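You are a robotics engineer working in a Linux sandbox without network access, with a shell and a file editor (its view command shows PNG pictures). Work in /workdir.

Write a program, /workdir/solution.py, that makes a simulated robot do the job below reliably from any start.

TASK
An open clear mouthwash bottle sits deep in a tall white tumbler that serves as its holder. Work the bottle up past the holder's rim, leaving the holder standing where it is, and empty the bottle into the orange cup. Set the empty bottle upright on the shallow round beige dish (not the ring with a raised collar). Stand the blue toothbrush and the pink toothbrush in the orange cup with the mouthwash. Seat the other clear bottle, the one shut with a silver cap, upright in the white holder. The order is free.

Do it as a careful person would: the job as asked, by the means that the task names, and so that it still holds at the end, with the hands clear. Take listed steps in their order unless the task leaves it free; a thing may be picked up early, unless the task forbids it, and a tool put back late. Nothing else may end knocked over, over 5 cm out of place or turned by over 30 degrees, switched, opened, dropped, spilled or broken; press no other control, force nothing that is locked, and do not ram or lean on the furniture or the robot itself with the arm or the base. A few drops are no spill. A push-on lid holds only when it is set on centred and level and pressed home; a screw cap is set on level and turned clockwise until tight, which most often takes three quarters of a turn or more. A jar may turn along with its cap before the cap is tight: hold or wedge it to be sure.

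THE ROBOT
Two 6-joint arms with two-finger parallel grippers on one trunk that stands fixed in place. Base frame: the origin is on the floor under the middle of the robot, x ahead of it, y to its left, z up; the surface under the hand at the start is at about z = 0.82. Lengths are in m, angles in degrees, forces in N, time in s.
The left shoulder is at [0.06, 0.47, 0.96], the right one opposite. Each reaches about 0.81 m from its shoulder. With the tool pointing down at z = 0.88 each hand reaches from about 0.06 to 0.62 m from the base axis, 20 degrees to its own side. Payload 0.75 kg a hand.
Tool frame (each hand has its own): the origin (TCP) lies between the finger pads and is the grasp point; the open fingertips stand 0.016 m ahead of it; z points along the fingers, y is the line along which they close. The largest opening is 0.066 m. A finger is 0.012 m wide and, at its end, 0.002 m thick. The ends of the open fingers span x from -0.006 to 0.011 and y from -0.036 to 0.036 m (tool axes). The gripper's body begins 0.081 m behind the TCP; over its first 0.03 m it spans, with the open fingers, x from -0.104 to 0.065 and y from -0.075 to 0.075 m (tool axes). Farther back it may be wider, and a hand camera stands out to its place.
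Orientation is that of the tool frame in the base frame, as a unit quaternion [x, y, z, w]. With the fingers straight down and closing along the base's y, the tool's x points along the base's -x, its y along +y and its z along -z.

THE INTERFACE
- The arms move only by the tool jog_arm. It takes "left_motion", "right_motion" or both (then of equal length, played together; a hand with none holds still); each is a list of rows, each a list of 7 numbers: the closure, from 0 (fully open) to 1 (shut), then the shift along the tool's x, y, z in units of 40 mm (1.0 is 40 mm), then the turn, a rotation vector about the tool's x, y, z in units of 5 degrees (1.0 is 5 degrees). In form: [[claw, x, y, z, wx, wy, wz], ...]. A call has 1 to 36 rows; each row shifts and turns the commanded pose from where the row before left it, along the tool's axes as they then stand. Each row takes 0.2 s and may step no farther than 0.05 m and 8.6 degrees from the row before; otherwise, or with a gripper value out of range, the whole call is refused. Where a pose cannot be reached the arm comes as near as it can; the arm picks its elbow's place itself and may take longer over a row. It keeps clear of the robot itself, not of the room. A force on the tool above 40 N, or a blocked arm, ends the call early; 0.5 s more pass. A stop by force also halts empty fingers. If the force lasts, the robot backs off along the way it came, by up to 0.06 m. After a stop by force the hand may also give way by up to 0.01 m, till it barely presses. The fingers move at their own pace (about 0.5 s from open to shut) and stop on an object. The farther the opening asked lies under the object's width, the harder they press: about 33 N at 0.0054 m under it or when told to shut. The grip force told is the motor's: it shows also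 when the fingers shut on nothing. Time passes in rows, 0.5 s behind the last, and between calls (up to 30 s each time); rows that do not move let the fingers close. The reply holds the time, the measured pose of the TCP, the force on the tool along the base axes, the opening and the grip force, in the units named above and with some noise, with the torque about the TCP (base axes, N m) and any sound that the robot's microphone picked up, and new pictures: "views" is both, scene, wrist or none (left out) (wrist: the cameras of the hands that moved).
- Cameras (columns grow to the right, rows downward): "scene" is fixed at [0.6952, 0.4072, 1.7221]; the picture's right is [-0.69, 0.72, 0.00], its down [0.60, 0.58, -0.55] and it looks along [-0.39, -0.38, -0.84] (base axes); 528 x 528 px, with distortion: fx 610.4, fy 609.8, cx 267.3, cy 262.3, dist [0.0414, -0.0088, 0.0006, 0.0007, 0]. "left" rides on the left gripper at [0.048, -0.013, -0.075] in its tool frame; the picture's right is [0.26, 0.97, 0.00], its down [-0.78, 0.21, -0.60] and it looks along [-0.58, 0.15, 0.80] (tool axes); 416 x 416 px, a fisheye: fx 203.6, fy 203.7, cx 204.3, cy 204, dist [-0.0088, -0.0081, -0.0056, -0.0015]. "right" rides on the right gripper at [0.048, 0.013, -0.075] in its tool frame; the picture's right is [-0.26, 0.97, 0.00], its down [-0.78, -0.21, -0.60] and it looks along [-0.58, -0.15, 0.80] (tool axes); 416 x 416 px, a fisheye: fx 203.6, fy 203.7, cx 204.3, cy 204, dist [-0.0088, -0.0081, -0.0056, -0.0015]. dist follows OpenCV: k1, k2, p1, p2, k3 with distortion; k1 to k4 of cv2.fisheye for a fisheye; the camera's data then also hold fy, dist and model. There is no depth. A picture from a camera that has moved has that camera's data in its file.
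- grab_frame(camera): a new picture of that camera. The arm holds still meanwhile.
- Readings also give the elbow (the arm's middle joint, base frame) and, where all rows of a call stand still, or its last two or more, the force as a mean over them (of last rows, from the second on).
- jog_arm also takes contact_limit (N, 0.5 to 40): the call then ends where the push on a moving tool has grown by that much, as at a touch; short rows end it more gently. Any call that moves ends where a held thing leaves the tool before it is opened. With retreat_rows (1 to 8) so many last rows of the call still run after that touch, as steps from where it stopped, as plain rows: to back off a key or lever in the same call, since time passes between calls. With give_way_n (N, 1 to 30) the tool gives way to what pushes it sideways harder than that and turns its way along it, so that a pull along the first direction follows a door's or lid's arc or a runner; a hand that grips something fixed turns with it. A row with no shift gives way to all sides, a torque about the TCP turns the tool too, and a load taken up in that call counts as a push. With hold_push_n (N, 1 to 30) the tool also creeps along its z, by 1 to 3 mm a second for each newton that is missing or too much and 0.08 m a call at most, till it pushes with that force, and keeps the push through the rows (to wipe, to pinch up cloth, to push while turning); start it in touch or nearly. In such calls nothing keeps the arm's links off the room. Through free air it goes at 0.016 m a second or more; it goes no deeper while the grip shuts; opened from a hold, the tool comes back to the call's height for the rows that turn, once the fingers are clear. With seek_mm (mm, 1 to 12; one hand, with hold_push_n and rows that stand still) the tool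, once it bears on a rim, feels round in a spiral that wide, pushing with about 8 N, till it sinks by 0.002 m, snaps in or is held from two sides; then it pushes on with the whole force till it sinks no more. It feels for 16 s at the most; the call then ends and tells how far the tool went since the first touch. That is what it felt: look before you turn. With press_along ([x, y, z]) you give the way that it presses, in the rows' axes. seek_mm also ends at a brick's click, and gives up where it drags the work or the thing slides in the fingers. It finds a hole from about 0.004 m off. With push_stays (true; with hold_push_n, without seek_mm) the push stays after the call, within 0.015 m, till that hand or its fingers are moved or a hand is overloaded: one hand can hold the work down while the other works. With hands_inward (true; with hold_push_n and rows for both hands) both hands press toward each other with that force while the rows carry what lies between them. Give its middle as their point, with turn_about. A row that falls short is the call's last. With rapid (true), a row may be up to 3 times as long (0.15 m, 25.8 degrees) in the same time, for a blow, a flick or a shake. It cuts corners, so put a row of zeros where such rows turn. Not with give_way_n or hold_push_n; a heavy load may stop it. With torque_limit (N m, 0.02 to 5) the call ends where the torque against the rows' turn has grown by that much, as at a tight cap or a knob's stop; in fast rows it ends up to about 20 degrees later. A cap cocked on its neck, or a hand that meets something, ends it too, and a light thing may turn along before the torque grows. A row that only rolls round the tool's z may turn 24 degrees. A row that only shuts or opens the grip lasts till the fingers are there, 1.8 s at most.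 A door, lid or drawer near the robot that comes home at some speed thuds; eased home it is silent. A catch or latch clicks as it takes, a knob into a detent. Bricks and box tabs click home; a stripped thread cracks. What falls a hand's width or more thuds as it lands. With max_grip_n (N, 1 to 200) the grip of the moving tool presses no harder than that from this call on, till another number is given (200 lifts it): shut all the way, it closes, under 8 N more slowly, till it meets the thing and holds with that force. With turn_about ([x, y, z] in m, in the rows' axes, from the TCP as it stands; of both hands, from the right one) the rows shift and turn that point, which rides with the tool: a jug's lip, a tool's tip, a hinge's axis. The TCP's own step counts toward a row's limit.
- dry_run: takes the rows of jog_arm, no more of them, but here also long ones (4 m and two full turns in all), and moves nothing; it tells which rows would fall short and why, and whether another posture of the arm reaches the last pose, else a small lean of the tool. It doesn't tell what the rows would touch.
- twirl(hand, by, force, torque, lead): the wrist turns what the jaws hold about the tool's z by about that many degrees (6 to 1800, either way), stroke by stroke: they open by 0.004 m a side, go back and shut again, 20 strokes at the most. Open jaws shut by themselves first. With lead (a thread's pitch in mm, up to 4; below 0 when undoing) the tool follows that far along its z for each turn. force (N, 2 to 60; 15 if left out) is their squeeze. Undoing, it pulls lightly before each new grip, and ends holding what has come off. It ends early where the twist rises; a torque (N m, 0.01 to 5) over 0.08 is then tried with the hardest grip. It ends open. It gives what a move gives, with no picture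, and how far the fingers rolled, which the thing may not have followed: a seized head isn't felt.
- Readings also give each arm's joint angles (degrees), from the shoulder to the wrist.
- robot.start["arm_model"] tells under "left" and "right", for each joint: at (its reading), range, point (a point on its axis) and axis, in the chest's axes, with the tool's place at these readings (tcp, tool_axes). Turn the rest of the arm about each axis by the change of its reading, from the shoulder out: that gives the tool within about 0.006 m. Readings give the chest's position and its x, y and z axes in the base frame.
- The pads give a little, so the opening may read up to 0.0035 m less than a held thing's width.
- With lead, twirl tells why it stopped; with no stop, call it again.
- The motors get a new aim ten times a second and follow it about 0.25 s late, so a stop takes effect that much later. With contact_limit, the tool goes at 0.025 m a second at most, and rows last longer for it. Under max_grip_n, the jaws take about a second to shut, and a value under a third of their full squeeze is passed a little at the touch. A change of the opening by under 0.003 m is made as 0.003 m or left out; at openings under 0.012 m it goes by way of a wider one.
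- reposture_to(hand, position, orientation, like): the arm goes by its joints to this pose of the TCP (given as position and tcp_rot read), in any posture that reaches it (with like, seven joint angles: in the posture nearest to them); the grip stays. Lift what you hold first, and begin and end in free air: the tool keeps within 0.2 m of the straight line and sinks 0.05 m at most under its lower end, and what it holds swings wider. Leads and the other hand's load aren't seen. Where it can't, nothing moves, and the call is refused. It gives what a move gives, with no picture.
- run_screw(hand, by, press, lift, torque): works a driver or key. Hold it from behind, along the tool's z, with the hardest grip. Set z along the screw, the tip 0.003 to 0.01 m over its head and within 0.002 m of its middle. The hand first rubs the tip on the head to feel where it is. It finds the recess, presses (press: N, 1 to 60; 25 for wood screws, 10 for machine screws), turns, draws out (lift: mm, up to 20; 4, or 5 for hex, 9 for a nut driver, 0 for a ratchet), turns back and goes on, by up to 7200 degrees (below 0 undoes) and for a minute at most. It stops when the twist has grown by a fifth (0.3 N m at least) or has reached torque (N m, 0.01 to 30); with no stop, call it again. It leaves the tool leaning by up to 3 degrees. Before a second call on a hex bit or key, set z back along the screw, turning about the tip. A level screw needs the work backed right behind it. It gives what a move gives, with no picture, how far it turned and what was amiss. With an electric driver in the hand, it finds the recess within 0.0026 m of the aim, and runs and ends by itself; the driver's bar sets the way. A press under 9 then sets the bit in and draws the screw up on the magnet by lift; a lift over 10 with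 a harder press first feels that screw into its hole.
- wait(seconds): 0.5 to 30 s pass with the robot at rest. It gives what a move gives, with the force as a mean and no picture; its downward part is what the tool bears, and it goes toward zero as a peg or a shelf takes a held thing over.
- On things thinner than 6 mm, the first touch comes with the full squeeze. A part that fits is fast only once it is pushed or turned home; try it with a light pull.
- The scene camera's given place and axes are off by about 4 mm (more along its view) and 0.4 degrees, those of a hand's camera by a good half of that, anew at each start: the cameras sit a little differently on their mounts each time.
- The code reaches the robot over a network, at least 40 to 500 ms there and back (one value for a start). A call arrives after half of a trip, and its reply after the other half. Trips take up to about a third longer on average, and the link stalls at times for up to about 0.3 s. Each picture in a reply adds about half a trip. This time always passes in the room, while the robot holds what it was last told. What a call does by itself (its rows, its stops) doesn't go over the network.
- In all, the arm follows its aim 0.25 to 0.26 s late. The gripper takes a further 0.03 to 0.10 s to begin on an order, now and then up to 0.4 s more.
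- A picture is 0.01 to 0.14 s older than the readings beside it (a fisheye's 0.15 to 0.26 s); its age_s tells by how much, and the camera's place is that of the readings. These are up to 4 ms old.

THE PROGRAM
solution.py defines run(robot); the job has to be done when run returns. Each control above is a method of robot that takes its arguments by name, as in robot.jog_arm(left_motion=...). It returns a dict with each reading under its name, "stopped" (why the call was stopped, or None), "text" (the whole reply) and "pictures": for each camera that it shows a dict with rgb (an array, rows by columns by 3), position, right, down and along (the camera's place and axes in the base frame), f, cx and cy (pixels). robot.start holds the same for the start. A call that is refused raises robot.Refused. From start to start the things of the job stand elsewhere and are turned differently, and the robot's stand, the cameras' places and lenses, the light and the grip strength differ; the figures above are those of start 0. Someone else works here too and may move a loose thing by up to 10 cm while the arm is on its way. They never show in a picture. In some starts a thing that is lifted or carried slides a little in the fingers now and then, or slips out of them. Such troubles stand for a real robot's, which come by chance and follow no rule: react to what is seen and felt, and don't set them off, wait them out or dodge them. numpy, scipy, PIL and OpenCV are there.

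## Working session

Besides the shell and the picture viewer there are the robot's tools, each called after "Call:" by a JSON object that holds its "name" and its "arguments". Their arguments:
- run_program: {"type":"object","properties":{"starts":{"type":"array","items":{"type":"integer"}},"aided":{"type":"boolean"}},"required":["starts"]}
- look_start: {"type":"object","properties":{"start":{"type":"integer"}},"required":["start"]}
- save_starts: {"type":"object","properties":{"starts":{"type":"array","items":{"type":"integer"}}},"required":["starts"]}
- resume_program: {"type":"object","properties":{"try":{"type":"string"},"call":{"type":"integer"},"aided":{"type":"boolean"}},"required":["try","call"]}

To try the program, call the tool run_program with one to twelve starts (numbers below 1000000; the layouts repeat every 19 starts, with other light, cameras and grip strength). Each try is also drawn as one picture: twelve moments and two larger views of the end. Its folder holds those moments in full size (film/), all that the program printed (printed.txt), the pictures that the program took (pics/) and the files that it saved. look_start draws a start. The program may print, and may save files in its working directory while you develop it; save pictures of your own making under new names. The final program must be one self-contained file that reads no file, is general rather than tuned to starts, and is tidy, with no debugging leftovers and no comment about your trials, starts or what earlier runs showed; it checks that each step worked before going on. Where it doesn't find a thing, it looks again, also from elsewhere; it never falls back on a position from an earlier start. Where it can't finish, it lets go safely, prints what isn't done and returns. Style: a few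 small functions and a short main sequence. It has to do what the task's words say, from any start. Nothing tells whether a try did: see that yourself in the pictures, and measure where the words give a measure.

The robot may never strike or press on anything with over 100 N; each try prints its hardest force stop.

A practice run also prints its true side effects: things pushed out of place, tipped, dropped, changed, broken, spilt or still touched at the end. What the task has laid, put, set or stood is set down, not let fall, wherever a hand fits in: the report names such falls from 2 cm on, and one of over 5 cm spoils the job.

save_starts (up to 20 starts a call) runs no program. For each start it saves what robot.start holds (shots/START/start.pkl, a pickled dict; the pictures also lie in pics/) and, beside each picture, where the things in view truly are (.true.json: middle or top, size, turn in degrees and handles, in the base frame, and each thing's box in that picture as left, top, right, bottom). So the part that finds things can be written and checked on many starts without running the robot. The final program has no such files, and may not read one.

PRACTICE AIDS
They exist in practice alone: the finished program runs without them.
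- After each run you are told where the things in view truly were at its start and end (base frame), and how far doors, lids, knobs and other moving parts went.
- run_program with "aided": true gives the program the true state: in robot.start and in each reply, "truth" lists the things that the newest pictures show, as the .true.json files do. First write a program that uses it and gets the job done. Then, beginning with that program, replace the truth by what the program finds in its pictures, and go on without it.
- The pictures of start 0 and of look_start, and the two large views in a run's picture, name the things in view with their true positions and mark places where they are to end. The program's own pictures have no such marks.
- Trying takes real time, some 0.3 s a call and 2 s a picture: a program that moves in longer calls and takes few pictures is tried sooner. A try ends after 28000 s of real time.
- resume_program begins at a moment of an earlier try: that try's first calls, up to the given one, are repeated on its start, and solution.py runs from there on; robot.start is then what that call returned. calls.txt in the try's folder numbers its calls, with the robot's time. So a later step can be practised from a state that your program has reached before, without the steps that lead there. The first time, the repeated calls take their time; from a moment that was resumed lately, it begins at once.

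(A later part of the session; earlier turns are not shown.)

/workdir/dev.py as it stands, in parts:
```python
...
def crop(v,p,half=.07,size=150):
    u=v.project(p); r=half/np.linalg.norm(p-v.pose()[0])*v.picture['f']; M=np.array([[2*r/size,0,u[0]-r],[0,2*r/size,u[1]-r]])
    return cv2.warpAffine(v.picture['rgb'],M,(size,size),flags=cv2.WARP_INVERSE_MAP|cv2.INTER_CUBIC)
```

Call:
{"name": "run_program", "arguments": {"starts": [300,301,302,303,304,305,306,307,308,309,310,311]}}

```text
start 300: the program ran to its end; ended at 567 s after 256 calls; force stops 0; side effects: none; picture: runs/022_start300/film.png
truly, at the start (base frame, m): mouthwash bottle middle [0.32, -0.07, 0.894], turned 90.0 degrees; bleed cup middle [0.317, 0.023, 0.865], turned -92.0 degrees; soil pipe dust cap middle [0.421, -0.232, 0.828], turned -64.0 degrees; toothbrush middle [0.264, 0.257, 0.825], turned 162.0 degrees; bleed cup top [0.317, 0.023, 0.824], turned -92.0 degrees; toothbrush middle [0.364, 0.257, 0.825], turned 161.0 degrees; face toner bottle middle [0.302, -0.361, 0.881], turned -129.0 degrees; lid middle [0.302, -0.361, 0.938], turned -129.0 degrees; toothbrush tumbler middle [0.32, -0.07, 0.869], turned 90.0 degrees; screwdriver switch middle [0.523, -0.16, 0.862], slid to 0.0 (shut 0.0, open 0.014); lid middle [0.42, -0.34, 0.828], turned 90.0 degrees; cordless screwdriver middle [0.521, -0.23, 0.837], turned 90.0 degrees; flush valve flapper middle [0.515, 0.027, 0.835], turned 120.0 degrees; toilet floor flange middle [0.535, 0.2, 0.84], turned 90.0 degrees
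truly, at the end (base frame, m): mouthwash bottle middle [0.425, -0.231, 0.893], turned 146.0 degrees; bleed cup middle [0.315, 0.021, 0.865], turned -92.0 degrees; soil pipe dust cap middle [0.422, -0.231, 0.828], turned -64.0 degrees; toothbrush middle [0.3, 0.006, 0.889], turned -93.0 degrees; toothbrush middle [0.313, -0.001, 0.889], turned -61.0 degrees; face toner bottle middle [0.323, -0.066, 0.886], turned -95.0 degrees; tumbler top [0.322, -0.067, 0.825], turned 89.0 degrees; battery pack middle [0.53, 0.35, 0.851], turned 90.0 degrees; detail scrubbing brush middle [0.501, -0.48, 0.827], turned 95.0 degrees; lid middle [0.42, -0.34, 0.828], turned 90.0 degrees; new tap cartridge middle [0.58, -0.46, 0.848], turned 90.0 degrees; battery pack middle [0.62, 0.4, 0.851], turned 90.0 degrees; cistern fill nozzle middle [0.56, -0.57, 0.841], turned 90.0 degrees; hose clip band middle [0.619, -0.37, 0.847], slid to 0.0 (shut -0.037, open 0.037); battery pack middle [0.62, 0.3, 0.851], turned 90.0 degrees; shower rose middle [0.56, -0.655, 0.84], turned 90.0 degrees
truly, parts that move: screwdriver switch slides from 0 (shut) to 14 (open) mm: 0 at the start, 0 to 0 on the way, 0 at the end; hose clip band slides from -37 (shut) to 37 (open) mm: 0 at the start, 0 to 0 on the way, 0 at the end; moisture meter switch slides from 0 (shut) to 14 (open) mm: 0 at the start, 0 to 0 on the way, 0 at the end; silicone dispenser plunger slides from 0 (shut) to 16 (open) mm: -0 at the start, -0 to -0 on the way, -0 at the end
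Trouble: the right arm was stopped: out of reach.

start 301: the program ran to its end; ended at 318 s after 185 calls; force stops 0; side effects: none; picture: runs/022_start301/film.png
truly, at the start (base frame, m): mouthwash bottle middle [0.32, -0.02, 0.894], turned 90.0 degrees; bleed cup middle [0.386, 0.154, 0.865], turned -39.0 degrees; soil pipe dust cap middle [0.436, -0.146, 0.828], turned -177.0 degrees; toothbrush middle [0.264, 0.306, 0.825], turned 162.0 degrees; bleed cup top [0.386, 0.154, 0.824], turned -39.0 degrees; toothbrush middle [0.364, 0.306, 0.825], turned 161.0 degrees; face toner bottle middle [0.256, -0.202, 0.881], turned -43.0 degrees; tumbler top [0.32, -0.02, 0.825], turned 90.0 degrees; lid middle [0.256, -0.202, 0.938], turned -43.0 degrees; toothbrush tumbler middle [0.32, -0.02, 0.869], turned 90.0 degrees; screwdriver switch middle [0.523, -0.111, 0.862], slid to 0.0 (shut 0.0, open 0.014); toilet floor flange middle [0.535, 0.25, 0.84], turned 90.0 degrees; cordless screwdriver middle [0.521, -0.18, 0.837], turned 90.0 degrees; flush valve flapper middle [0.515, 0.077, 0.835], turned 120.0 degrees; lid middle [0.42, -0.29, 0.828], turned 90.0 degrees; battery pack middle [0.53, 0.4, 0.851], turned 90.0 degrees
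truly, at the end (base frame, m): mouthwash bottle middle [0.439, -0.147, 0.893], turned 114.0 degrees; bleed cup middle [0.389, 0.154, 0.865], turned -38.0 degrees; soil pipe dust cap middle [0.436, -0.146, 0.828], turned -177.0 degrees; toothbrush middle [0.379, 0.135, 0.888], turned -62.0 degrees; toothbrush middle [0.41, 0.15, 0.889], turned 24.0 degrees; face toner bottle middle [0.319, -0.02, 0.886], turned -37.0 degrees; tumbler top [0.319, -0.02, 0.825], turned 90.0 degrees; battery pack middle [0.53, 0.4, 0.851], turned 90.0 degrees; sealant pot middle [0.52, 0.53, 0.84], turned 90.0 degrees; detail scrubbing brush middle [0.501, -0.43, 0.827], turned 95.0 degrees; cistern fill nozzle middle [0.56, -0.52, 0.841], turned 90.0 degrees; new tap cartridge middle [0.58, -0.41, 0.848], turned 90.0 degrees; battery pack middle [0.62, 0.45, 0.851], turned 90.0 degrees; moisture meter switch middle [0.593, 0.591, 0.854], slid to 0.0 (shut 0.0, open 0.014); lid middle [0.42, -0.29, 0.828], turned 90.0 degrees; shower rose middle [0.56, -0.605, 0.84], turned 90.0 degrees
truly, parts that move: screwdriver switch slides from 0 (shut) to 14 (open) mm: 0 at the start, 0 to 0 on the way, 0 at the end; hose clip band slides from -37 (shut) to 37 (open) mm: 0 at the start, 0 to 0 on the way, 0 at the end; moisture meter switch slides from 0 (shut) to 14 (open) mm: 0 at the start, 0 to 0 on the way, 0 at the end

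start 302: the program ran to its end; ended at 341 s after 183 calls; force stops 0; side effects: none; picture: runs/022_start302/film.png
truly, at the start (base frame, m): mouthwash bottle middle [0.32, -0.12, 0.894], turned 90.0 degrees; bleed cup middle [0.324, 0.061, 0.865], turned 72.0 degrees; soil pipe dust cap middle [0.392, -0.252, 0.828], turned -172.0 degrees; toothbrush middle [0.264, 0.206, 0.825], turned 162.0 degrees; bleed cup top [0.324, 0.061, 0.824], turned 72.0 degrees; toothbrush middle [0.364, 0.206, 0.825], turned 161.0 degrees; face toner bottle middle [0.242, -0.346, 0.881], turned 93.0 degrees; tumbler top [0.32, -0.12, 0.825], turned 90.0 degrees; lid middle [0.242, -0.346, 0.938], turned 93.0 degrees; toothbrush tumbler middle [0.32, -0.12, 0.869], turned 90.0 degrees; screwdriver switch middle [0.523, -0.211, 0.862], slid to 0.0 (shut 0.0, open 0.014); cordless screwdriver middle [0.521, -0.28, 0.837], turned 90.0 degrees; lid middle [0.42, -0.39, 0.828], turned 90.0 degrees; toilet floor flange middle [0.535, 0.15, 0.84], turned 90.0 degrees; flush valve flapper middle [0.515, -0.023, 0.835], turned 120.0 degrees; multilayer press joint middle [0.6, -0.15, 0.833], turned -90.0 degrees
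truly, at the end (base frame, m): mouthwash bottle middle [0.398, -0.253, 0.893], turned 84.0 degrees; bleed cup middle [0.323, 0.059, 0.865], turned 71.0 degrees; soil pipe dust cap middle [0.395, -0.251, 0.828], turned -173.0 degrees; toothbrush middle [0.307, 0.046, 0.889], turned -92.0 degrees; bleed cup top [0.323, 0.059, 0.824], turned 71.0 degrees; toothbrush middle [0.317, 0.038, 0.888], turned -44.0 degrees; face toner bottle middle [0.319, -0.118, 0.886], turned 112.0 degrees; tumbler top [0.32, -0.119, 0.825], turned 90.0 degrees; sealant pot middle [0.52, 0.43, 0.84], turned 90.0 degrees; lid middle [0.42, -0.39, 0.828], turned 90.0 degrees; detail scrubbing brush middle [0.501, -0.53, 0.827], turned 95.0 degrees; new tap cartridge middle [0.58, -0.51, 0.848], turned 90.0 degrees; battery pack middle [0.53, 0.3, 0.851], turned 90.0 degrees; moisture meter middle [0.6, 0.529, 0.834], turned -100.0 degrees; hose clip band middle [0.618, -0.42, 0.847], slid to 0.0 (shut -0.037, open 0.037); battery pack middle [0.62, 0.35, 0.851], turned 90.0 degrees
truly, parts that move: screwdriver switch slides from 0 (shut) to 14 (open) mm: 0 at the start, 0 to 0 on the way, 0 at the end; hose clip band slides from -37 (shut) to 37 (open) mm: 0 at the start, 0 to 0 on the way, 0 at the end; moisture meter switch slides from 0 (shut) to 14 (open) mm: 0 at the start, 0 to 0 on the way, 0 at the end; silicone dispenser plunger slides from 0 (shut) to 16 (open) mm: -0 at the start, -0 to -0 on the way, -0 at the end

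start 303: the program ran to its end; ended at 764 s after 414 calls; force stops 0; side effects: none; picture: runs/022_start303/film.png
truly, at the start (base frame, m): mouthwash bottle middle [0.32, -0.12, 0.894], turned 90.0 degrees; bleed cup middle [0.333, 0.004, 0.865], turned -66.0 degrees; soil pipe dust cap middle [0.384, -0.264, 0.828], turned -174.0 degrees; toothbrush middle [0.264, 0.207, 0.825], turned 162.0 degrees; bleed cup top [0.333, 0.004, 0.824], turned -66.0 degrees; toothbrush middle [0.364, 0.207, 0.825], turned 161.0 degrees; face toner bottle middle [0.287, -0.316, 0.881], turned -106.0 degrees; lid middle [0.287, -0.316, 0.938], turned -106.0 degrees; toothbrush tumbler middle [0.32, -0.12, 0.869], turned 90.0 degrees; sponge middle [0.37, 0.65, 0.836]; screwdriver switch middle [0.523, -0.21, 0.862], slid to 0.0 (shut 0.0, open 0.014); sealant pot middle [0.52, 0.43, 0.84], turned 90.0 degrees; damp timber batten middle [0.505, 0.56, 0.832], turned 90.0 degrees; lid middle [0.42, -0.39, 0.828], turned 90.0 degrees; cordless screwdriver middle [0.521, -0.28, 0.837], turned 90.0 degrees; battery pack middle [0.53, 0.3, 0.851], turned 90.0 degrees
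truly, at the end (base frame, m): mouthwash bottle middle [0.392, -0.263, 0.893], turned -85.0 degrees; bleed cup middle [0.333, 0.003, 0.865], turned -66.0 degrees; soil pipe dust cap middle [0.388, -0.262, 0.828], turned -174.0 degrees; toothbrush middle [0.313, -0.009, 0.889], turned -59.0 degrees; toothbrush middle [0.324, -0.016, 0.887], turned -29.0 degrees; face toner bottle middle [0.322, -0.116, 0.886], turned -87.0 degrees; tumbler top [0.322, -0.118, 0.825], turned 90.0 degrees; sealant pot middle [0.52, 0.43, 0.84], turned 90.0 degrees; lid middle [0.42, -0.39, 0.828], turned 90.0 degrees; damp timber batten middle [0.505, 0.56, 0.832], turned 90.0 degrees; detail scrubbing brush middle [0.501, -0.53, 0.827], turned 95.0 degrees; moisture meter switch middle [0.593, 0.491, 0.854], slid to 0.0 (shut 0.0, open 0.014); new tap cartridge middle [0.58, -0.51, 0.848], turned 90.0 degrees; battery pack middle [0.53, 0.3, 0.851], turned 90.0 degrees; moisture meter middle [0.6, 0.529, 0.834], turned -100.0 degrees; sponge middle [0.37, 0.65, 0.836]
truly, parts that move: screwdriver switch slides from 0 (shut) to 14 (open) mm: 0 at the start, 0 to 0 on the way, 0 at the end; moisture meter switch slides from 0 (shut) to 14 (open) mm: 0 at the start, 0 to 0 on the way, 0 at the end; silicone dispenser plunger slides from 0 (shut) to 16 (open) mm: -0 at the start, -0 to -0 on the way, -0 at the end; hose clip band slides from -37 (shut) to 37 (open) mm: 0 at the start, 0 to 0 on the way, 0 at the end
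Trouble: the right arm was stopped: stopped in row 5 (right hand): the held thing left the tool; the commanded pose is now the measured one.
Trouble: the right arm was stopped: stopped in row 10 (right hand): the held thing left the tool; the commanded pose is now the measured one.
Trouble: the open bottle has slid in the fingers.
Trouble: the right arm was stopped: stopped in row 8 (right hand): the held thing left the tool; the commanded pose is now the measured one.

start 304: the program ran to its end; ended at 374 s after 181 calls; force stops 0; side effects: none; picture: runs/022_start304/film.png
truly, at the start (base frame, m): mouthwash bottle middle [0.37, -0.07, 0.894], turned 90.0 degrees; bleed cup middle [0.374, 0.047, 0.865], turned 179.0 degrees; soil pipe dust cap middle [0.458, -0.213, 0.828], turned 97.0 degrees; toothbrush middle [0.314, 0.256, 0.825], turned 162.0 degrees; bleed cup top [0.374, 0.047, 0.824], turned 179.0 degrees; toothbrush middle [0.414, 0.256, 0.825], turned 161.0 degrees; face toner bottle middle [0.281, -0.327, 0.881], turned 124.0 degrees; tumbler top [0.37, -0.07, 0.825], turned 90.0 degrees; lid middle [0.281, -0.327, 0.938], turned 124.0 degrees; toothbrush tumbler middle [0.37, -0.07, 0.869], turned 90.0 degrees; screwdriver switch middle [0.573, -0.161, 0.862], slid to 0.0 (shut 0.0, open 0.014); lid middle [0.47, -0.34, 0.828], turned 90.0 degrees; cordless screwdriver middle [0.571, -0.23, 0.837], turned 90.0 degrees
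truly, at the end (base frame, m): mouthwash bottle middle [0.458, -0.213, 0.893], turned 112.0 degrees; bleed cup middle [0.375, 0.043, 0.865], turned -179.0 degrees; soil pipe dust cap middle [0.459, -0.212, 0.828], turned 97.0 degrees; toothbrush middle [0.358, 0.029, 0.89], turned -95.0 degrees; toothbrush middle [0.373, 0.023, 0.889], turned -65.0 degrees; face toner bottle middle [0.369, -0.071, 0.886], turned 143.0 degrees; tumbler top [0.369, -0.07, 0.825], turned 90.0 degrees; lid middle [0.47, -0.34, 0.828], turned 90.0 degrees; detail scrubbing brush middle [0.551, -0.48, 0.827], turned 95.0 degrees; battery pack middle [0.58, 0.35, 0.851], turned 90.0 degrees; new tap cartridge middle [0.63, -0.46, 0.848], turned 90.0 degrees; cistern fill nozzle middle [0.61, -0.57, 0.841], turned 90.0 degrees; battery pack middle [0.67, 0.4, 0.851], turned 90.0 degrees; hose clip band middle [0.668, -0.37, 0.847], slid to 0.0 (shut -0.037, open 0.037); shower rose middle [0.61, -0.655, 0.84], turned 90.0 degrees; battery pack middle [0.67, 0.3, 0.851], turned 90.0 degrees
truly, parts that move: screwdriver switch slides from 0 (shut) to 14 (open) mm: 0 at the start, 0 to 0 on the way, 0 at the end; hose clip band slides from -37 (shut) to 37 (open) mm: 0 at the start, 0 to 0 on the way, 0 at the end; moisture meter switch slides from 0 (shut) to 14 (open) mm: 0 at the start, 0 to 0 on the way, 0 at the end; silicone dispenser plunger slides from 0 (shut) to 16 (open) mm: -0 at the start, -0 to -0 on the way, -0 at the end

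start 305: the program ran to its end; ended at 346 s after 187 calls; force stops 0; side effects: none; picture: runs/022_start305/film.png
truly, at the start (base frame, m): mouthwash bottle middle [0.32, -0.02, 0.894], turned 90.0 degrees; bleed cup middle [0.33, 0.096, 0.865], turned 154.0 degrees; soil pipe dust cap middle [0.42, -0.076, 0.828], turned -1.0 degrees; toothbrush middle [0.264, 0.306, 0.825], turned 162.0 degrees; bleed cup top [0.33, 0.096, 0.824], turned 154.0 degrees; toothbrush middle [0.364, 0.306, 0.825], turned 161.0 degrees; face toner bottle middle [0.268, -0.247, 0.881], turned -126.0 degrees; tumbler top [0.32, -0.02, 0.825], turned 90.0 degrees; lid middle [0.268, -0.247, 0.938], turned -126.0 degrees; toothbrush tumbler middle [0.32, -0.02, 0.869], turned 90.0 degrees; screwdriver switch middle [0.523, -0.111, 0.862], slid to 0.0 (shut 0.0, open 0.014); cordless screwdriver middle [0.521, -0.18, 0.837], turned 90.0 degrees; lid middle [0.42, -0.29, 0.828], turned 90.0 degrees; toilet floor flange middle [0.535, 0.25, 0.84], turned 90.0 degrees; flush valve flapper middle [0.515, 0.077, 0.835], turned 120.0 degrees; battery pack middle [0.53, 0.4, 0.851], turned 90.0 degrees
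truly, at the end (base frame, m): mouthwash bottle middle [0.424, -0.075, 0.893], turned 117.0 degrees; bleed cup middle [0.332, 0.084, 0.865], turned 164.0 degrees; soil pipe dust cap middle [0.42, -0.076, 0.828], turned -1.0 degrees; toothbrush middle [0.32, 0.067, 0.888], turned -42.0 degrees; toothbrush middle [0.328, 0.064, 0.893], turned -153.0 degrees; face toner bottle middle [0.32, -0.02, 0.886], turned -115.0 degrees; tumbler top [0.32, -0.02, 0.825], turned 90.0 degrees; battery pack middle [0.53, 0.4, 0.851], turned 90.0 degrees; detail scrubbing brush middle [0.501, -0.43, 0.827], turned 95.0 degrees; cistern fill nozzle middle [0.56, -0.52, 0.841], turned 90.0 degrees; new tap cartridge middle [0.58, -0.41, 0.848], turned 90.0 degrees; battery pack middle [0.62, 0.45, 0.851], turned 90.0 degrees; lid middle [0.42, -0.29, 0.828], turned 90.0 degrees; shower rose middle [0.56, -0.605, 0.84], turned 90.0 degrees; battery pack middle [0.62, 0.35, 0.851], turned 90.0 degrees; hose clip band middle [0.618, -0.32, 0.847], slid to 0.0 (shut -0.037, open 0.037)
truly, parts that move: screwdriver switch slides from 0 (shut) to 14 (open) mm: 0 at the start, 0 to 0 on the way, 0 at the end; hose clip band slides from -37 (shut) to 37 (open) mm: 0 at the start, 0 to 0 on the way, 0 at the end; moisture meter switch slides from 0 (shut) to 14 (open) mm: 0 at the start, 0 to 0 on the way, 0 at the end

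start 306: the program ran to its end; ended at 329 s after 186 calls; force stops 0; side effects: none; picture: runs/022_start306/film.png
truly, at the start (base frame, m): mouthwash bottle middle [0.32, -0.07, 0.894], turned 90.0 degrees; bleed cup middle [0.326, 0.057, 0.865], turned -100.0 degrees; soil pipe dust cap middle [0.322, -0.246, 0.828], turned -12.0 degrees; toothbrush middle [0.264, 0.256, 0.825], turned 162.0 degrees; bleed cup top [0.326, 0.057, 0.824], turned -100.0 degrees; toothbrush middle [0.364, 0.256, 0.825], turned 161.0 degrees; face toner bottle middle [0.319, -0.355, 0.881], turned 68.0 degrees; tumbler top [0.32, -0.07, 0.825], turned 90.0 degrees; toothbrush tumbler middle [0.32, -0.07, 0.869], turned 90.0 degrees; lid middle [0.319, -0.355, 0.938], turned 68.0 degrees; screwdriver switch middle [0.523, -0.161, 0.862], slid to 0.0 (shut 0.0, open 0.014); flush valve flapper middle [0.515, 0.027, 0.835], turned 120.0 degrees; cordless screwdriver middle [0.521, -0.23, 0.837], turned 90.0 degrees; toilet floor flange middle [0.535, 0.2, 0.84], turned 90.0 degrees; lid middle [0.42, -0.34, 0.828], turned 90.0 degrees
truly, at the end (base frame, m): mouthwash bottle middle [0.318, -0.245, 0.893], turned 178.0 degrees; bleed cup middle [0.325, 0.054, 0.865], turned -98.0 degrees; soil pipe dust cap middle [0.323, -0.245, 0.828], turned -13.0 degrees; toothbrush middle [0.309, 0.04, 0.889], turned -93.0 degrees; toothbrush middle [0.322, 0.033, 0.89], turned -88.0 degrees; face toner bottle middle [0.321, -0.068, 0.886], turned 101.0 degrees; tumbler top [0.32, -0.069, 0.825], turned 90.0 degrees; detail scrubbing brush middle [0.501, -0.48, 0.827], turned 95.0 degrees; battery pack middle [0.53, 0.35, 0.851], turned 90.0 degrees; new tap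 cartridge middle [0.58, -0.46, 0.848], turned 90.0 degrees; lid middle [0.42, -0.34, 0.828], turned 90.0 degrees; cistern fill nozzle middle [0.56, -0.57, 0.841], turned 90.0 degrees; battery pack middle [0.62, 0.4, 0.851], turned 90.0 degrees; hose clip band middle [0.618, -0.37, 0.847], slid to 0.0 (shut -0.037, open 0.037); shower rose middle [0.56, -0.655, 0.84], turned 90.0 degrees; battery pack middle [0.62, 0.3, 0.851], turned 90.0 degrees
truly, parts that move: screwdriver switch slides from 0 (shut) to 14 (open) mm: 0 at the start, 0 to 0 on the way, 0 at the end; hose clip band slides from -37 (shut) to 37 (open) mm: 0 at the start, 0 to 0 on the way, 0 at the end; moisture meter switch slides from 0 (shut) to 14 (open) mm: 0 at the start, 0 to 0 on the way, 0 at the end; silicone dispenser plunger slides from 0 (shut) to 16 (open) mm: -0 at the start, -0 to -0 on the way, -0 at the end

start 307: the program ran to its end; ended at 319 s after 182 calls; force stops 0; side effects: none; picture: runs/022_start307/film.png
truly, at the start (base frame, m): mouthwash bottle middle [0.32, -0.12, 0.894], turned 90.0 degrees; bleed cup middle [0.295, 0.04, 0.865], turned 152.0 degrees; soil pipe dust cap middle [0.404, -0.237, 0.828], turned -114.0 degrees; toothbrush middle [0.264, 0.206, 0.825], turned 162.0 degrees; bleed cup top [0.295, 0.04, 0.824], turned 152.0 degrees; toothbrush middle [0.364, 0.206, 0.825], turned 161.0 degrees; face toner bottle middle [0.288, -0.377, 0.881], turned 4.0 degrees; tumbler top [0.32, -0.12, 0.825], turned 90.0 degrees; lid middle [0.288, -0.377, 0.938], turned 4.0 degrees; toothbrush tumbler middle [0.32, -0.12, 0.869], turned 90.0 degrees; screwdriver switch middle [0.523, -0.211, 0.862], slid to 0.0 (shut 0.0, open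 0.014); sponge middle [0.37, 0.65, 0.836]; cordless screwdriver middle [0.521, -0.28, 0.837], turned 90.0 degrees; sealant pot middle [0.52, 0.43, 0.84], turned 90.0 degrees; damp timber batten middle [0.505, 0.56, 0.832], turned 90.0 degrees; lid middle [0.42, -0.39, 0.828], turned 90.0 degrees
truly, at the end (base frame, m): mouthwash bottle middle [0.407, -0.237, 0.893], turned 81.0 degrees; bleed cup middle [0.293, 0.038, 0.865], turned 153.0 degrees; soil pipe dust cap middle [0.405, -0.237, 0.828], turned -114.0 degrees; toothbrush middle [0.275, 0.026, 0.889], turned -104.0 degrees; toothbrush middle [0.287, 0.018, 0.889], turned -73.0 degrees; face toner bottle middle [0.32, -0.118, 0.886], turned 36.0 degrees; tumbler top [0.32, -0.119, 0.825], turned 90.0 degrees; sealant pot middle [0.52, 0.43, 0.84], turned 90.0 degrees; lid middle [0.42, -0.39, 0.828], turned 90.0 degrees; damp timber batten middle [0.505, 0.56, 0.832], turned 90.0 degrees; detail scrubbing brush middle [0.501, -0.53, 0.827], turned 95.0 degrees; new tap cartridge middle [0.58, -0.51, 0.848], turned 90.0 degrees; sponge middle [0.37, 0.65, 0.836]; battery pack middle [0.53, 0.3, 0.851], turned 90.0 degrees; hose clip band middle [0.618, -0.42, 0.847], slid to 0.0 (shut -0.037, open 0.037); cistern fill nozzle middle [0.56, -0.62, 0.841], turned 90.0 degrees
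truly, parts that move: screwdriver switch slides from 0 (shut) to 14 (open) mm: 0 at the start, 0 to 0 on the way, 0 at the end; silicone dispenser plunger slides from 0 (shut) to 16 (open) mm: -0 at the start, -0 to -0 on the way, -0 at the end; hose clip band slides from -37 (shut) to 37 (open) mm: 0 at the start, 0 to 0 on the way, 0 at the end; moisture meter switch slides from 0 (shut) to 14 (open) mm: 0 at the start, 0 to 0 on the way, 0 at the end

start 308: the program ran to its end; ended at 332 s after 189 calls; force stops 0; side effects: none; picture: runs/022_start308/film.png
truly, at the start (base frame, m): mouthwash bottle middle [0.32, -0.07, 0.894], turned 90.0 degrees; bleed cup middle [0.313, 0.043, 0.865], turned -162.0 degrees; soil pipe dust cap middle [0.403, -0.236, 0.828], turned 64.0 degrees; toothbrush middle [0.264, 0.256, 0.825], turned 162.0 degrees; bleed cup top [0.313, 0.043, 0.824], turned -162.0 degrees; toothbrush middle [0.364, 0.256, 0.825], turned 161.0 degrees; face toner bottle middle [0.278, -0.157, 0.881], turned -23.0 degrees; tumbler top [0.32, -0.07, 0.825], turned 90.0 degrees; lid middle [0.278, -0.157, 0.938], turned -23.0 degrees; toothbrush tumbler middle [0.32, -0.07, 0.869], turned 90.0 degrees; screwdriver switch middle [0.523, -0.161, 0.862], slid to 0.0 (shut 0.0, open 0.014); cordless screwdriver middle [0.521, -0.23, 0.837], turned 90.0 degrees; flush valve flapper middle [0.515, 0.027, 0.835], turned 120.0 degrees; toilet floor flange middle [0.535, 0.2, 0.84], turned 90.0 degrees; lid middle [0.42, -0.34, 0.828], turned 90.0 degrees
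truly, at the end (base frame, m): mouthwash bottle middle [0.41, -0.236, 0.893], turned 167.0 degrees; bleed cup middle [0.312, 0.04, 0.865], turned -163.0 degrees; soil pipe dust cap middle [0.404, -0.235, 0.828], turned 64.0 degrees; toothbrush middle [0.298, 0.025, 0.889], turned -99.0 degrees; toothbrush middle [0.31, 0.019, 0.89], turned -79.0 degrees; face toner bottle middle [0.321, -0.068, 0.886], turned -21.0 degrees; detail scrubbing brush middle [0.501, -0.48, 0.827], turned 95.0 degrees; battery pack middle [0.53, 0.35, 0.851], turned 90.0 degrees; lid middle [0.42, -0.34, 0.828], turned 90.0 degrees; new tap cartridge middle [0.58, -0.46, 0.848], turned 90.0 degrees; cistern fill nozzle middle [0.56, -0.57, 0.841], turned 90.0 degrees; battery pack middle [0.62, 0.4, 0.851], turned 90.0 degrees; hose clip band middle [0.618, -0.37, 0.847], slid to 0.0 (shut -0.037, open 0.037); battery pack middle [0.62, 0.3, 0.851], turned 90.0 degrees; shower rose middle [0.56, -0.655, 0.84], turned 90.0 degrees; clipped hose coupling middle [0.645, -0.37, 0.841], turned -90.0 degrees
truly, parts that move: screwdriver switch slides from 0 (shut) to 14 (open) mm: 0 at the start, 0 to 0 on the way, 0 at the end; hose clip band slides from -37 (shut) to 37 (open) mm: 0 at the start, 0 to 0 on the way, 0 at the end; moisture meter switch slides from 0 (shut) to 14 (open) mm: 0 at the start, 0 to 0 on the way, 0 at the end; silicone dispenser plunger slides from 0 (shut) to 16 (open) mm: -0 at the start, -0 to -0 on the way, -0 at the end

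start 309: the program ran to its end; ended at 400 s after 229 calls; force stops 0; side effects: none; picture: runs/022_start309/film.png
truly, at the start (base frame, m): mouthwash bottle middle [0.32, -0.07, 0.894], turned 90.0 degrees; bleed cup middle [0.291, 0.108, 0.865], turned 110.0 degrees; soil pipe dust cap middle [0.421, -0.103, 0.828], turned 179.0 degrees; toothbrush middle [0.264, 0.256, 0.825], turned 162.0 degrees; bleed cup top [0.291, 0.108, 0.824], turned 110.0 degrees; toothbrush middle [0.364, 0.256, 0.825], turned 161.0 degrees; face toner bottle middle [0.297, -0.273, 0.881], turned -37.0 degrees; tumbler top [0.32, -0.07, 0.825], turned 90.0 degrees; lid middle [0.297, -0.273, 0.938], turned -37.0 degrees; lid middle [0.42, -0.34, 0.828], turned 90.0 degrees; detail scrubbing brush middle [0.501, -0.48, 0.827], turned 95.0 degrees; toothbrush tumbler middle [0.32, -0.07, 0.869], turned 90.0 degrees; toilet floor flange middle [0.535, 0.2, 0.84], turned 90.0 degrees; battery pack middle [0.53, 0.35, 0.851], turned 90.0 degrees; new tap cartridge middle [0.58, -0.46, 0.848], turned 90.0 degrees; flush valve flapper middle [0.515, 0.027, 0.835], turned 120.0 degrees
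truly, at the end (base frame, m): mouthwash bottle middle [0.426, -0.098, 0.893], turned 77.0 degrees; bleed cup middle [0.294, 0.101, 0.865], turned 113.0 degrees; soil pipe dust cap middle [0.421, -0.103, 0.828], turned 179.0 degrees; toothbrush middle [0.276, 0.089, 0.887], turned -47.0 degrees; bleed cup top [0.294, 0.101, 0.824], turned 113.0 degrees; toothbrush middle [0.284, 0.081, 0.889], turned -63.0 degrees; face toner bottle middle [0.32, -0.069, 0.886], turned -23.0 degrees; tumbler top [0.32, -0.07, 0.825], turned 90.0 degrees; detail scrubbing brush middle [0.501, -0.48, 0.827], turned 95.0 degrees; sealant pot middle [0.52, 0.48, 0.84], turned 90.0 degrees; battery pack middle [0.53, 0.35, 0.851], turned 90.0 degrees; new tap cartridge middle [0.58, -0.46, 0.848], turned 90.0 degrees; lid middle [0.42, -0.34, 0.828], turned 90.0 degrees; cistern fill nozzle middle [0.56, -0.57, 0.841], turned 90.0 degrees; battery pack middle [0.62, 0.4, 0.851], turned 90.0 degrees; hose clip band middle [0.618, -0.37, 0.847], slid to 0.0 (shut -0.037, open 0.037)
truly, parts that move: silicone dispenser plunger slides from 0 (shut) to 16 (open) mm: -0 at the start, -0 to -0 on the way, -0 at the end; hose clip band slides from -37 (shut) to 37 (open) mm: 0 at the start, 0 to 0 on the way, 0 at the end; moisture meter switch slides from 0 (shut) to 14 (open) mm: 0 at the start, 0 to 0 on the way, 0 at the end; screwdriver switch slides from 0 (shut) to 14 (open) mm: 0 at the start, 0 to 0 on the way, 0 at the end
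Trouble: the pink toothbrush is not where it should be.

start 310: the program ran to its end; ended at 444 s after 236 calls; force stops 0; side effects: none; picture: runs/022_start310/film.png
truly, at the start (base frame, m): mouthwash bottle middle [0.37, -0.12, 0.894], turned 90.0 degrees; bleed cup middle [0.42, -0.011, 0.865], turned 24.0 degrees; soil pipe dust cap middle [0.47, -0.22, 0.828], turned 90.0 degrees; toothbrush middle [0.314, 0.207, 0.825], turned 162.0 degrees; bleed cup top [0.42, -0.011, 0.824], turned 24.0 degrees; toothbrush middle [0.414, 0.207, 0.825], turned 161.0 degrees; face toner bottle middle [0.362, -0.203, 0.881], turned -106.0 degrees; tumbler top [0.37, -0.12, 0.825], turned 90.0 degrees; lid middle [0.362, -0.203, 0.938], turned -106.0 degrees; toothbrush tumbler middle [0.37, -0.12, 0.869], turned 90.0 degrees; screwdriver switch middle [0.573, -0.21, 0.862], slid to 0.0 (shut 0.0, open 0.014)
truly, at the end (base frame, m): mouthwash bottle middle [0.471, -0.221, 0.893], turned 114.0 degrees; bleed cup middle [0.42, -0.014, 0.865], turned 24.0 degrees; soil pipe dust cap middle [0.471, -0.219, 0.828], turned 90.0 degrees; toothbrush middle [0.409, -0.033, 0.889], turned -78.0 degrees; toothbrush middle [0.425, -0.035, 0.89], turned -66.0 degrees; face toner bottle middle [0.375, -0.117, 0.886], turned -100.0 degrees; tumbler top [0.373, -0.118, 0.825], turned 90.0 degrees; lid middle [0.47, -0.39, 0.828], turned 90.0 degrees; sealant pot middle [0.57, 0.43, 0.84], turned 90.0 degrees; detail scrubbing brush middle [0.551, -0.53, 0.827], turned 95.0 degrees; damp timber batten middle [0.555, 0.56, 0.832], turned 90.0 degrees; sponge middle [0.42, 0.65, 0.836]; moisture meter switch middle [0.643, 0.491, 0.854], slid to 0.0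 (shut 0.0, open 0.014); new tap cartridge middle [0.63, -0.51, 0.848], turned 90.0 degrees; battery pack middle [0.58, 0.3, 0.851], turned 90.0 degrees; moisture meter middle [0.65, 0.529, 0.834], turned -100.0 degrees
truly, parts that move: screwdriver switch slides from 0 (shut) to 14 (open) mm: 0 at the start, 0 to 0 on the way, 0 at the end; moisture meter switch slides from 0 (shut) to 14 (open) mm: 0 at the start, 0 to 0 on the way, 0 at the end; hose clip band slides from -37 (shut) to 37 (open) mm: 0 at the start, 0 to 0 on the way, 0 at the end; silicone dispenser plunger slides from 0 (shut) to 16 (open) mm: -0 at the start, -0 to -0 on the way, -0 at the end
Trouble: the blue toothbrush is not where it should be.

start 311: the program ran to its end; ended at 356 s after 186 calls; force stops 0; side effects: none; picture: runs/022_start311/film.png
truly, at the start (base frame, m): mouthwash bottle middle [0.32, -0.02, 0.894], turned 90.0 degrees; bleed cup middle [0.381, 0.119, 0.865], turned -96.0 degrees; soil pipe dust cap middle [0.427, -0.106, 0.828], turned -98.0 degrees; toothbrush middle [0.264, 0.306, 0.825], turned 162.0 degrees; bleed cup top [0.381, 0.119, 0.824], turned -96.0 degrees; toothbrush middle [0.364, 0.306, 0.825], turned 161.0 degrees; face toner bottle middle [0.348, -0.222, 0.881], turned 55.0 degrees; tumbler top [0.32, -0.02, 0.825], turned 90.0 degrees; lid middle [0.348, -0.222, 0.938], turned 55.0 degrees; toothbrush tumbler middle [0.32, -0.02, 0.869], turned 90.0 degrees; screwdriver switch middle [0.523, -0.111, 0.862], slid to 0.0 (shut 0.0, open 0.014); lid middle [0.42, -0.29, 0.828], turned 90.0 degrees; cordless screwdriver middle [0.521, -0.18, 0.837], turned 90.0 degrees; toilet floor flange middle [0.535, 0.25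, 0.84], turned 90.0 degrees; flush valve flapper middle [0.515, 0.077, 0.835], turned 120.0 degrees; battery pack middle [0.53, 0.4, 0.851], turned 90.0 degrees
truly, at the end (base frame, m): mouthwash bottle middle [0.425, -0.105, 0.893], turned 84.0 degrees; bleed cup middle [0.381, 0.116, 0.865], turned -94.0 degrees; soil pipe dust cap middle [0.427, -0.106, 0.828], turned -98.0 degrees; toothbrush middle [0.366, 0.101, 0.889], turned -86.0 degrees; toothbrush middle [0.38, 0.095, 0.89], turned -82.0 degrees; face toner bottle middle [0.32, -0.017, 0.886], turned 79.0 degrees; tumbler top [0.32, -0.018, 0.825], turned 90.0 degrees; battery pack middle [0.53, 0.4, 0.851], turned 90.0 degrees; sealant pot middle [0.52, 0.53, 0.84], turned 90.0 degrees; detail scrubbing brush middle [0.501, -0.43, 0.827], turned 95.0 degrees; cistern fill nozzle middle [0.56, -0.52, 0.841], turned 90.0 degrees; new tap cartridge middle [0.58, -0.41, 0.848], turned 90.0 degrees; battery pack middle [0.62, 0.45, 0.851], turned 90.0 degrees; moisture meter switch middle [0.593, 0.591, 0.854], slid to 0.0 (shut 0.0, open 0.014); lid middle [0.42, -0.29, 0.828], turned 90.0 degrees; shower rose middle [0.56, -0.605, 0.84], turned 90.0 degrees
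truly, parts that move: screwdriver switch slides from 0 (shut) to 14 (open) mm: 0 at the start, 0 to 0 on the way, 0 at the end; moisture meter switch slides from 0 (shut) to 14 (open) mm: 0 at the start, 0 to 0 on the way, 0 at the end; hose clip band slides from -37 (shut) to 37 (open) mm: 0 at the start, 0 to 0 on the way, 0 at the end
```

View /workdir/runs/022_start303/film.png

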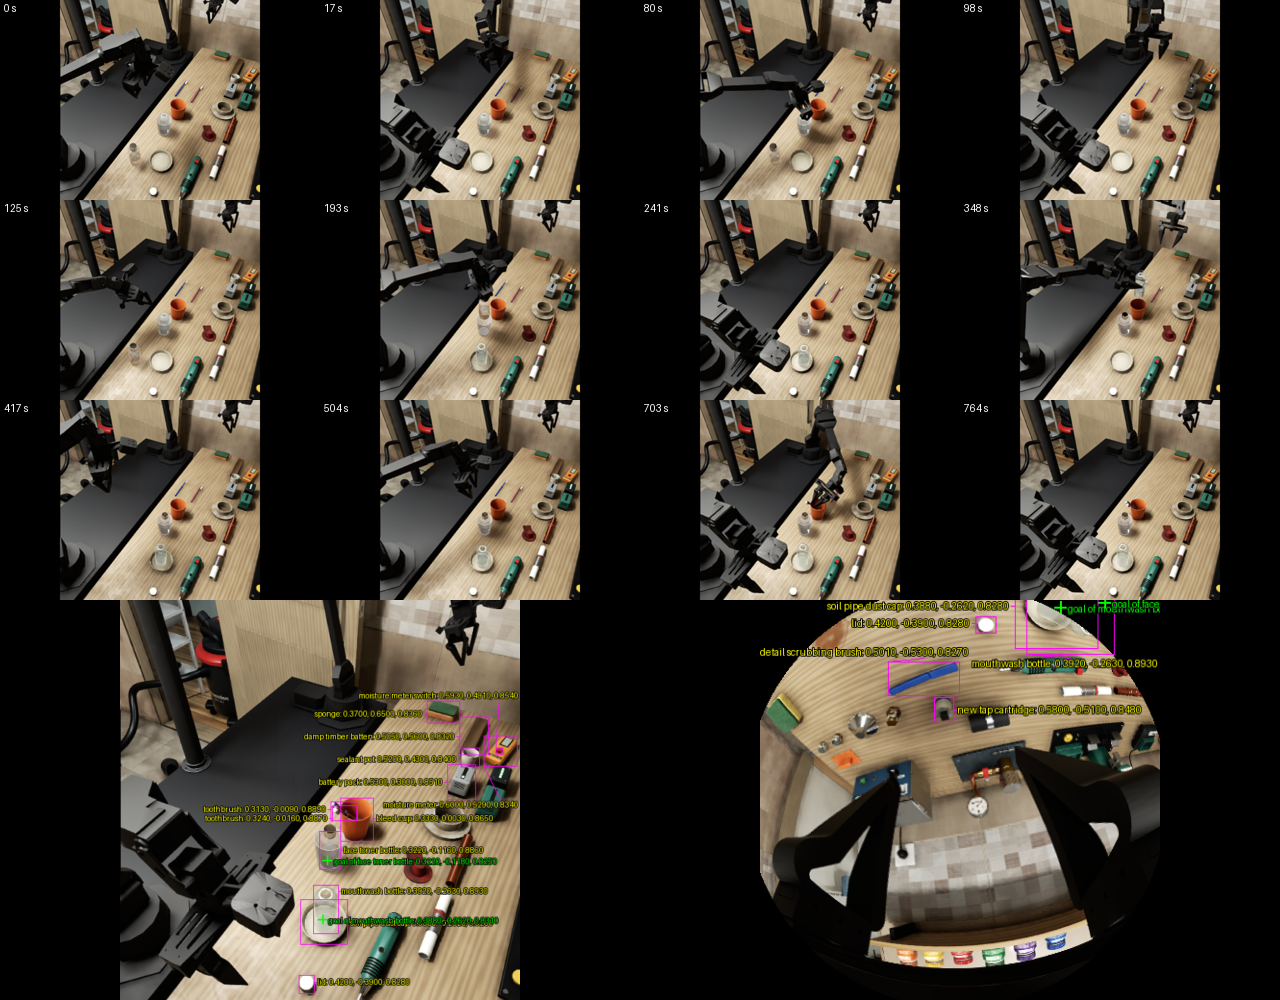

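```bash
cd /workdir; ls runs/022_start303 runs/022_start303/film; ls runs/022_start303/pics | wc -l; ls runs/022_start303/pics | head -20; cat pv.py; cat mont.py
```

```text
runs/022_start303:
calls.txt
film
film.png
pics
printed.txt
solution.py

runs/022_start303/film:
00_0s.png
01_17s.png
02_80s.png
03_98s.png
04_125s.png
05_193s.png
06_241s.png
07_348s.png
08_417s.png
09_504s.png
10_703s.png
11_764s.png
222
000_left.json
000_left.png
000_right.json
000_right.png
000_scene.json
000_scene.png
006_scene.json
006_scene.png
008_left.json
008_left.png
010_left.json
010_left.png
013_left.json
013_left.png
015_left.json
015_left.png
019_right.json
019_right.png
022_right.json
022_right.png
"""pv.py run out cols size item... ; item = 133r / 133s / 133l, optional :x0,y0,x1,y1"""
import sys,pickle,glob,numpy as np
from mont import mont
from PIL import Image, ImageDraw
s,L=pickle.load(open(glob.glob(f'/workdir/runs/{sys.argv[1]}*/log.pkl')[0],'rb')); ims=[]; size=int(sys.argv[4]); box={}
for it in sys.argv[5:]:
    k,*b=it.split(':'); c={'r':'right','l':'left','s':'scene'}[k[-1]]
    if b: box[c]=tuple(map(int,b[0].split(',')))
    im=Image.fromarray(L[int(k[:-1])-1][2]['pictures'][c]['rgb'])
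    if c in box: im=im.crop(box[c])
    im=im.resize((size,size),Image.BICUBIC); ImageDraw.Draw(im).text((5,5),k,fill=(255,255,0)); ims.append(np.array(im))
mont(ims,sys.argv[2],int(sys.argv[3]),size)
import sys
from PIL import Image, ImageDraw
def mont(files,out,cols=3,size=None,crop=None):
    ims=[Image.open(f).convert('RGB') if isinstance(f,str) else Image.fromarray(f) for f in files]
    if crop: ims=[i.crop(crop) for i in ims]
    size=size or ims[0].size[0]
    h=int(size*ims[0].size[1]/ims[0].size[0])
    M=Image.new('RGB',(size*cols,h*((len(ims)+cols-1)//cols)))
    for k,i in enumerate(ims):
        i=i.resize((size,h),Image.BICUBIC)
        if isinstance(files[k],str): ImageDraw.Draw(i).text((2,2),files[k].split('/')[-1],fill=(255,255,0))
        M.paste(i,(size*(k%cols),h*(k//cols)))
    M.save(out)
if __name__=='__main__':
    mont(sys.argv[4:],sys.argv[1],int(sys.argv[2]),int(sys.argv[3]))
```

```bash
cd /workdir && cat > pourcheck.py <<'E'
"""pourcheck.py runglob out: cup from above after the pour, the bottle before and after"""
import sys,glob,os,numpy as np
from PIL import Image, ImageDraw
ds=sorted(glob.glob('/workdir/runs/'+sys.argv[1])); S=150; cols=4
M=Image.new('RGB',(2*S*cols,S*((len(ds)+cols-1)//cols)))
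for n,d in enumerate(ds):
    ps=sorted(p for p in glob.glob(d+'/pics/*.png'))
    r=[p for p in ps if p.endswith('right.png')][-1]; l=[p for p in ps if p.endswith('left.png') and p<r][-1]
    for j,(p,box) in enumerate(((l,(150,60,290,200) if 0 else (120,50,240,170)),(r,(170,50,330,210)))):
        im=Image.open(p).convert('RGB').crop(box).resize((S,S),Image.BICUBIC); ImageDraw.Draw(im).text((2,2),d[-3:],fill=(0,255,0))
        M.paste(im,((n%cols*2+j)*S,n//cols*S))
M.save(sys.argv[2])
E
python pourcheck.py '022_*' v/pc022.png; sed -n 1,256p runs/022_start300/calls.txt | awk '{print $1,$2,$4}' | tr '\n' ';' | cut -c1-4500
```

```text
1 1.2 jog_arm;2 2.7 jog_arm;3 5.0 reposture_to;4 7.2 reposture_to;5 7.6 grab_frame;6 9.9 reposture_to;7 11.1 jog_arm;8 13.2 reposture_to;9 14.3 jog_arm;10 16.7 reposture_to;11 17.8 jog_arm;12 20.2 reposture_to;13 21.4 jog_arm;14 24.2 reposture_to;15 26.2 reposture_to;16 27.4 jog_arm;17 29.4 reposture_to;18 30.6 jog_arm;19 33.0 reposture_to;20 34.1 jog_arm;21 36.5 reposture_to;22 37.6 jog_arm;23 40.4 reposture_to;24 41.5 jog_arm;25 43.8 reposture_to;26 45.0 jog_arm;27 47.4 reposture_to;28 48.5 jog_arm;29 51.4 reposture_to;30 83.6 reposture_to;31 84.9 jog_arm;32 86.1 jog_arm;33 88.5 jog_arm;34 89.7 jog_arm;35 92.0 jog_arm;36 93.8 jog_arm;37 96.0 jog_arm;38 97.1 jog_arm;39 103.2 jog_arm;40 104.4 jog_arm;41 105.6 jog_arm;42 107.1 jog_arm;43 108.2 jog_arm;44 109.8 jog_arm;45 111.0 jog_arm;46 112.1 jog_arm;47 113.3 jog_arm;48 114.5 jog_arm;49 115.7 jog_arm;50 117.3 jog_arm;51 120.2 jog_arm;52 121.4 jog_arm;53 123.6 reposture_to;54 124.7 jog_arm;55 125.8 jog_arm;56 128.3 jog_arm;57 129.5 jog_arm;58 131.7 jog_arm;59 133.5 jog_arm;60 135.5 jog_arm;61 141.7 jog_arm;62 142.8 jog_arm;63 144.0 jog_arm;64 145.5 jog_arm;65 148.0 jog_arm;66 149.7 jog_arm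;67 150.9 jog_arm;68 152.1 jog_arm;69 153.2 jog_arm;70 154.3 jog_arm;71 155.5 jog_arm;72 156.6 jog_arm;73 157.8 jog_arm;74 159.3 jog_arm;75 162.3 jog_arm;76 163.4 jog_arm;77 164.9 reposture_to;78 166.7 reposture_to;79 167.9 jog_arm;80 170.6 reposture_to;81 175.1 reposture_to;82 178.1 jog_arm;83 180.3 jog_arm;84 181.8 jog_arm;85 185.6 jog_arm;86 186.8 jog_arm;87 192.9 jog_arm;88 194.1 jog_arm;89 195.5 jog_arm;90 200.7 jog_arm;91 201.8 jog_arm;92 206.6 jog_arm;93 207.7 jog_arm;94 211.7 jog_arm;95 213.1 jog_arm;96 216.1 jog_arm;97 219.8 jog_arm;98 223.8 wait;99 228.8 jog_arm;100 233.7 jog_arm;101 238.7 jog_arm;102 240.0 jog_arm;103 242.2 reposture_to;104 245.3 jog_arm;105 246.9 jog_arm;106 248.1 jog_arm;107 249.2 jog_arm;108 250.4 jog_arm;109 251.5 jog_arm;110 252.7 jog_arm;111 254.0 jog_arm;112 255.1 jog_arm;113 256.3 jog_arm;114 257.4 jog_arm;115 259.0 jog_arm;116 260.7 jog_arm;117 262.1 jog_arm;118 264.1 jog_arm;119 266.0 jog_arm;120 268.0 jog_arm;121 269.9 jog_arm;122 272.3 reposture_to;123 275.9 reposture_to;124 276.3 grab_frame;125 278.5 reposture_to;126 279.7 jog_arm;127 281.8 reposture_to;128 282.9 jog_arm;129 285.4 reposture_to;130 286.5 jog_arm;131 288.9 reposture_to;132 290.0 jog_arm;133 292.8 reposture_to;134 294.9 reposture_to;135 296.1 jog_arm;136 298.0 reposture_to;137 299.1 jog_arm;138 301.6 reposture_to;139 302.7 jog_arm;140 305.0 reposture_to;141 306.1 jog_arm;142 308.9 reposture_to;143 310.1 jog_arm;144 312.3 reposture_to;145 313.4 jog_arm;146 315.9 reposture_to;147 317.0 jog_arm;148 319.7 reposture_to;149 334.4 reposture_to;150 336.3 reposture_to;151 337.4 jog_arm;152 340.1 reposture_to;153 344.5 reposture_to;154 347.4 jog_arm;155 349.6 jog_arm;156 351.6 jog_arm;157 355.4 jog_arm;158 356.6 jog_arm;159 362.8 jog_arm;160 363.9 jog_arm;161 365.4 jog_arm;162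 370.7 jog_arm;163 371.9 jog_arm;164 376.6 jog_arm;165 377.8 jog_arm;166 382.0 jog_arm;167 383.3 jog_arm;168 386.3 jog_arm;169 390.1 jog_arm;170 394.0 wait;171 399.0 jog_arm;172 403.9 jog_arm;173 412.1 jog_arm;174 413.3 jog_arm;175 417.1 reposture_to;176 420.3 jog_arm;177 421.8 jog_arm;178 422.9 jog_arm;179 424.1 jog_arm;180 425.3 jog_arm;181 426.4 jog_arm;182 427.6 jog_arm;183 428.7 jog_arm;184 429.9 jog_arm;185 431.4 jog_arm;186 436.0 jog_arm;187 438.7 reposture_to;188 441.5 reposture_to;189 442.6 jog_arm;190 445.3 reposture_to;191 447.1 reposture_to;192 448.2 jog_arm;193 450.3 reposture_to;194 452.2 reposture_to;195 453.3 jog_arm;196 455.5 reposture_to;197 456.7 jog_arm;198 459.9 reposture_to;199 461.1 jog_arm;200 463.6 jog_arm;201 464.7 jog_arm;202 466.7 jog_arm;203 468.2 jog_arm;204 469.4 jog_arm;205 470.5 jog_arm;206 471.6 jog_arm;207 472.8 jog_arm;208 474.0 jog_arm;209 475.1 jog_arm;210 476.7 jog_arm;211 480.9 jog_arm;212 484.1 reposture_to;213 485.3 jog_arm;214 489.5 jog_arm;215 492.2 jog_arm;216 493.8 jog_arm;217 495.9 jog_arm;218 498.5 jog_arm;219 501.0 reposture_to;220 502.1 jog_arm;221 503.6 reposture_to;222 505.6 reposture_to;223 506.7 jog_arm;224 508.9 reposture_to;225 510.0 jog_arm;226 514.0 reposture_to;227 515.2 jog_arm;228 517.7 jog_arm;229 518.8 jog_arm;230 520.8 jog_arm;231 522.4 jog_arm;232 523.5 jog_arm;233 524.7 jog_arm;234 525.9 jog_arm;235 527.0 jog_arm;236 528.2 jog_arm;237 529.3 jog_arm;238 530.5 jog_arm;239 532.4 jog_arm;240 536.6 jog_arm;241 540.3 reposture_to;242 541.5 jog_arm;243 545.6 j
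```

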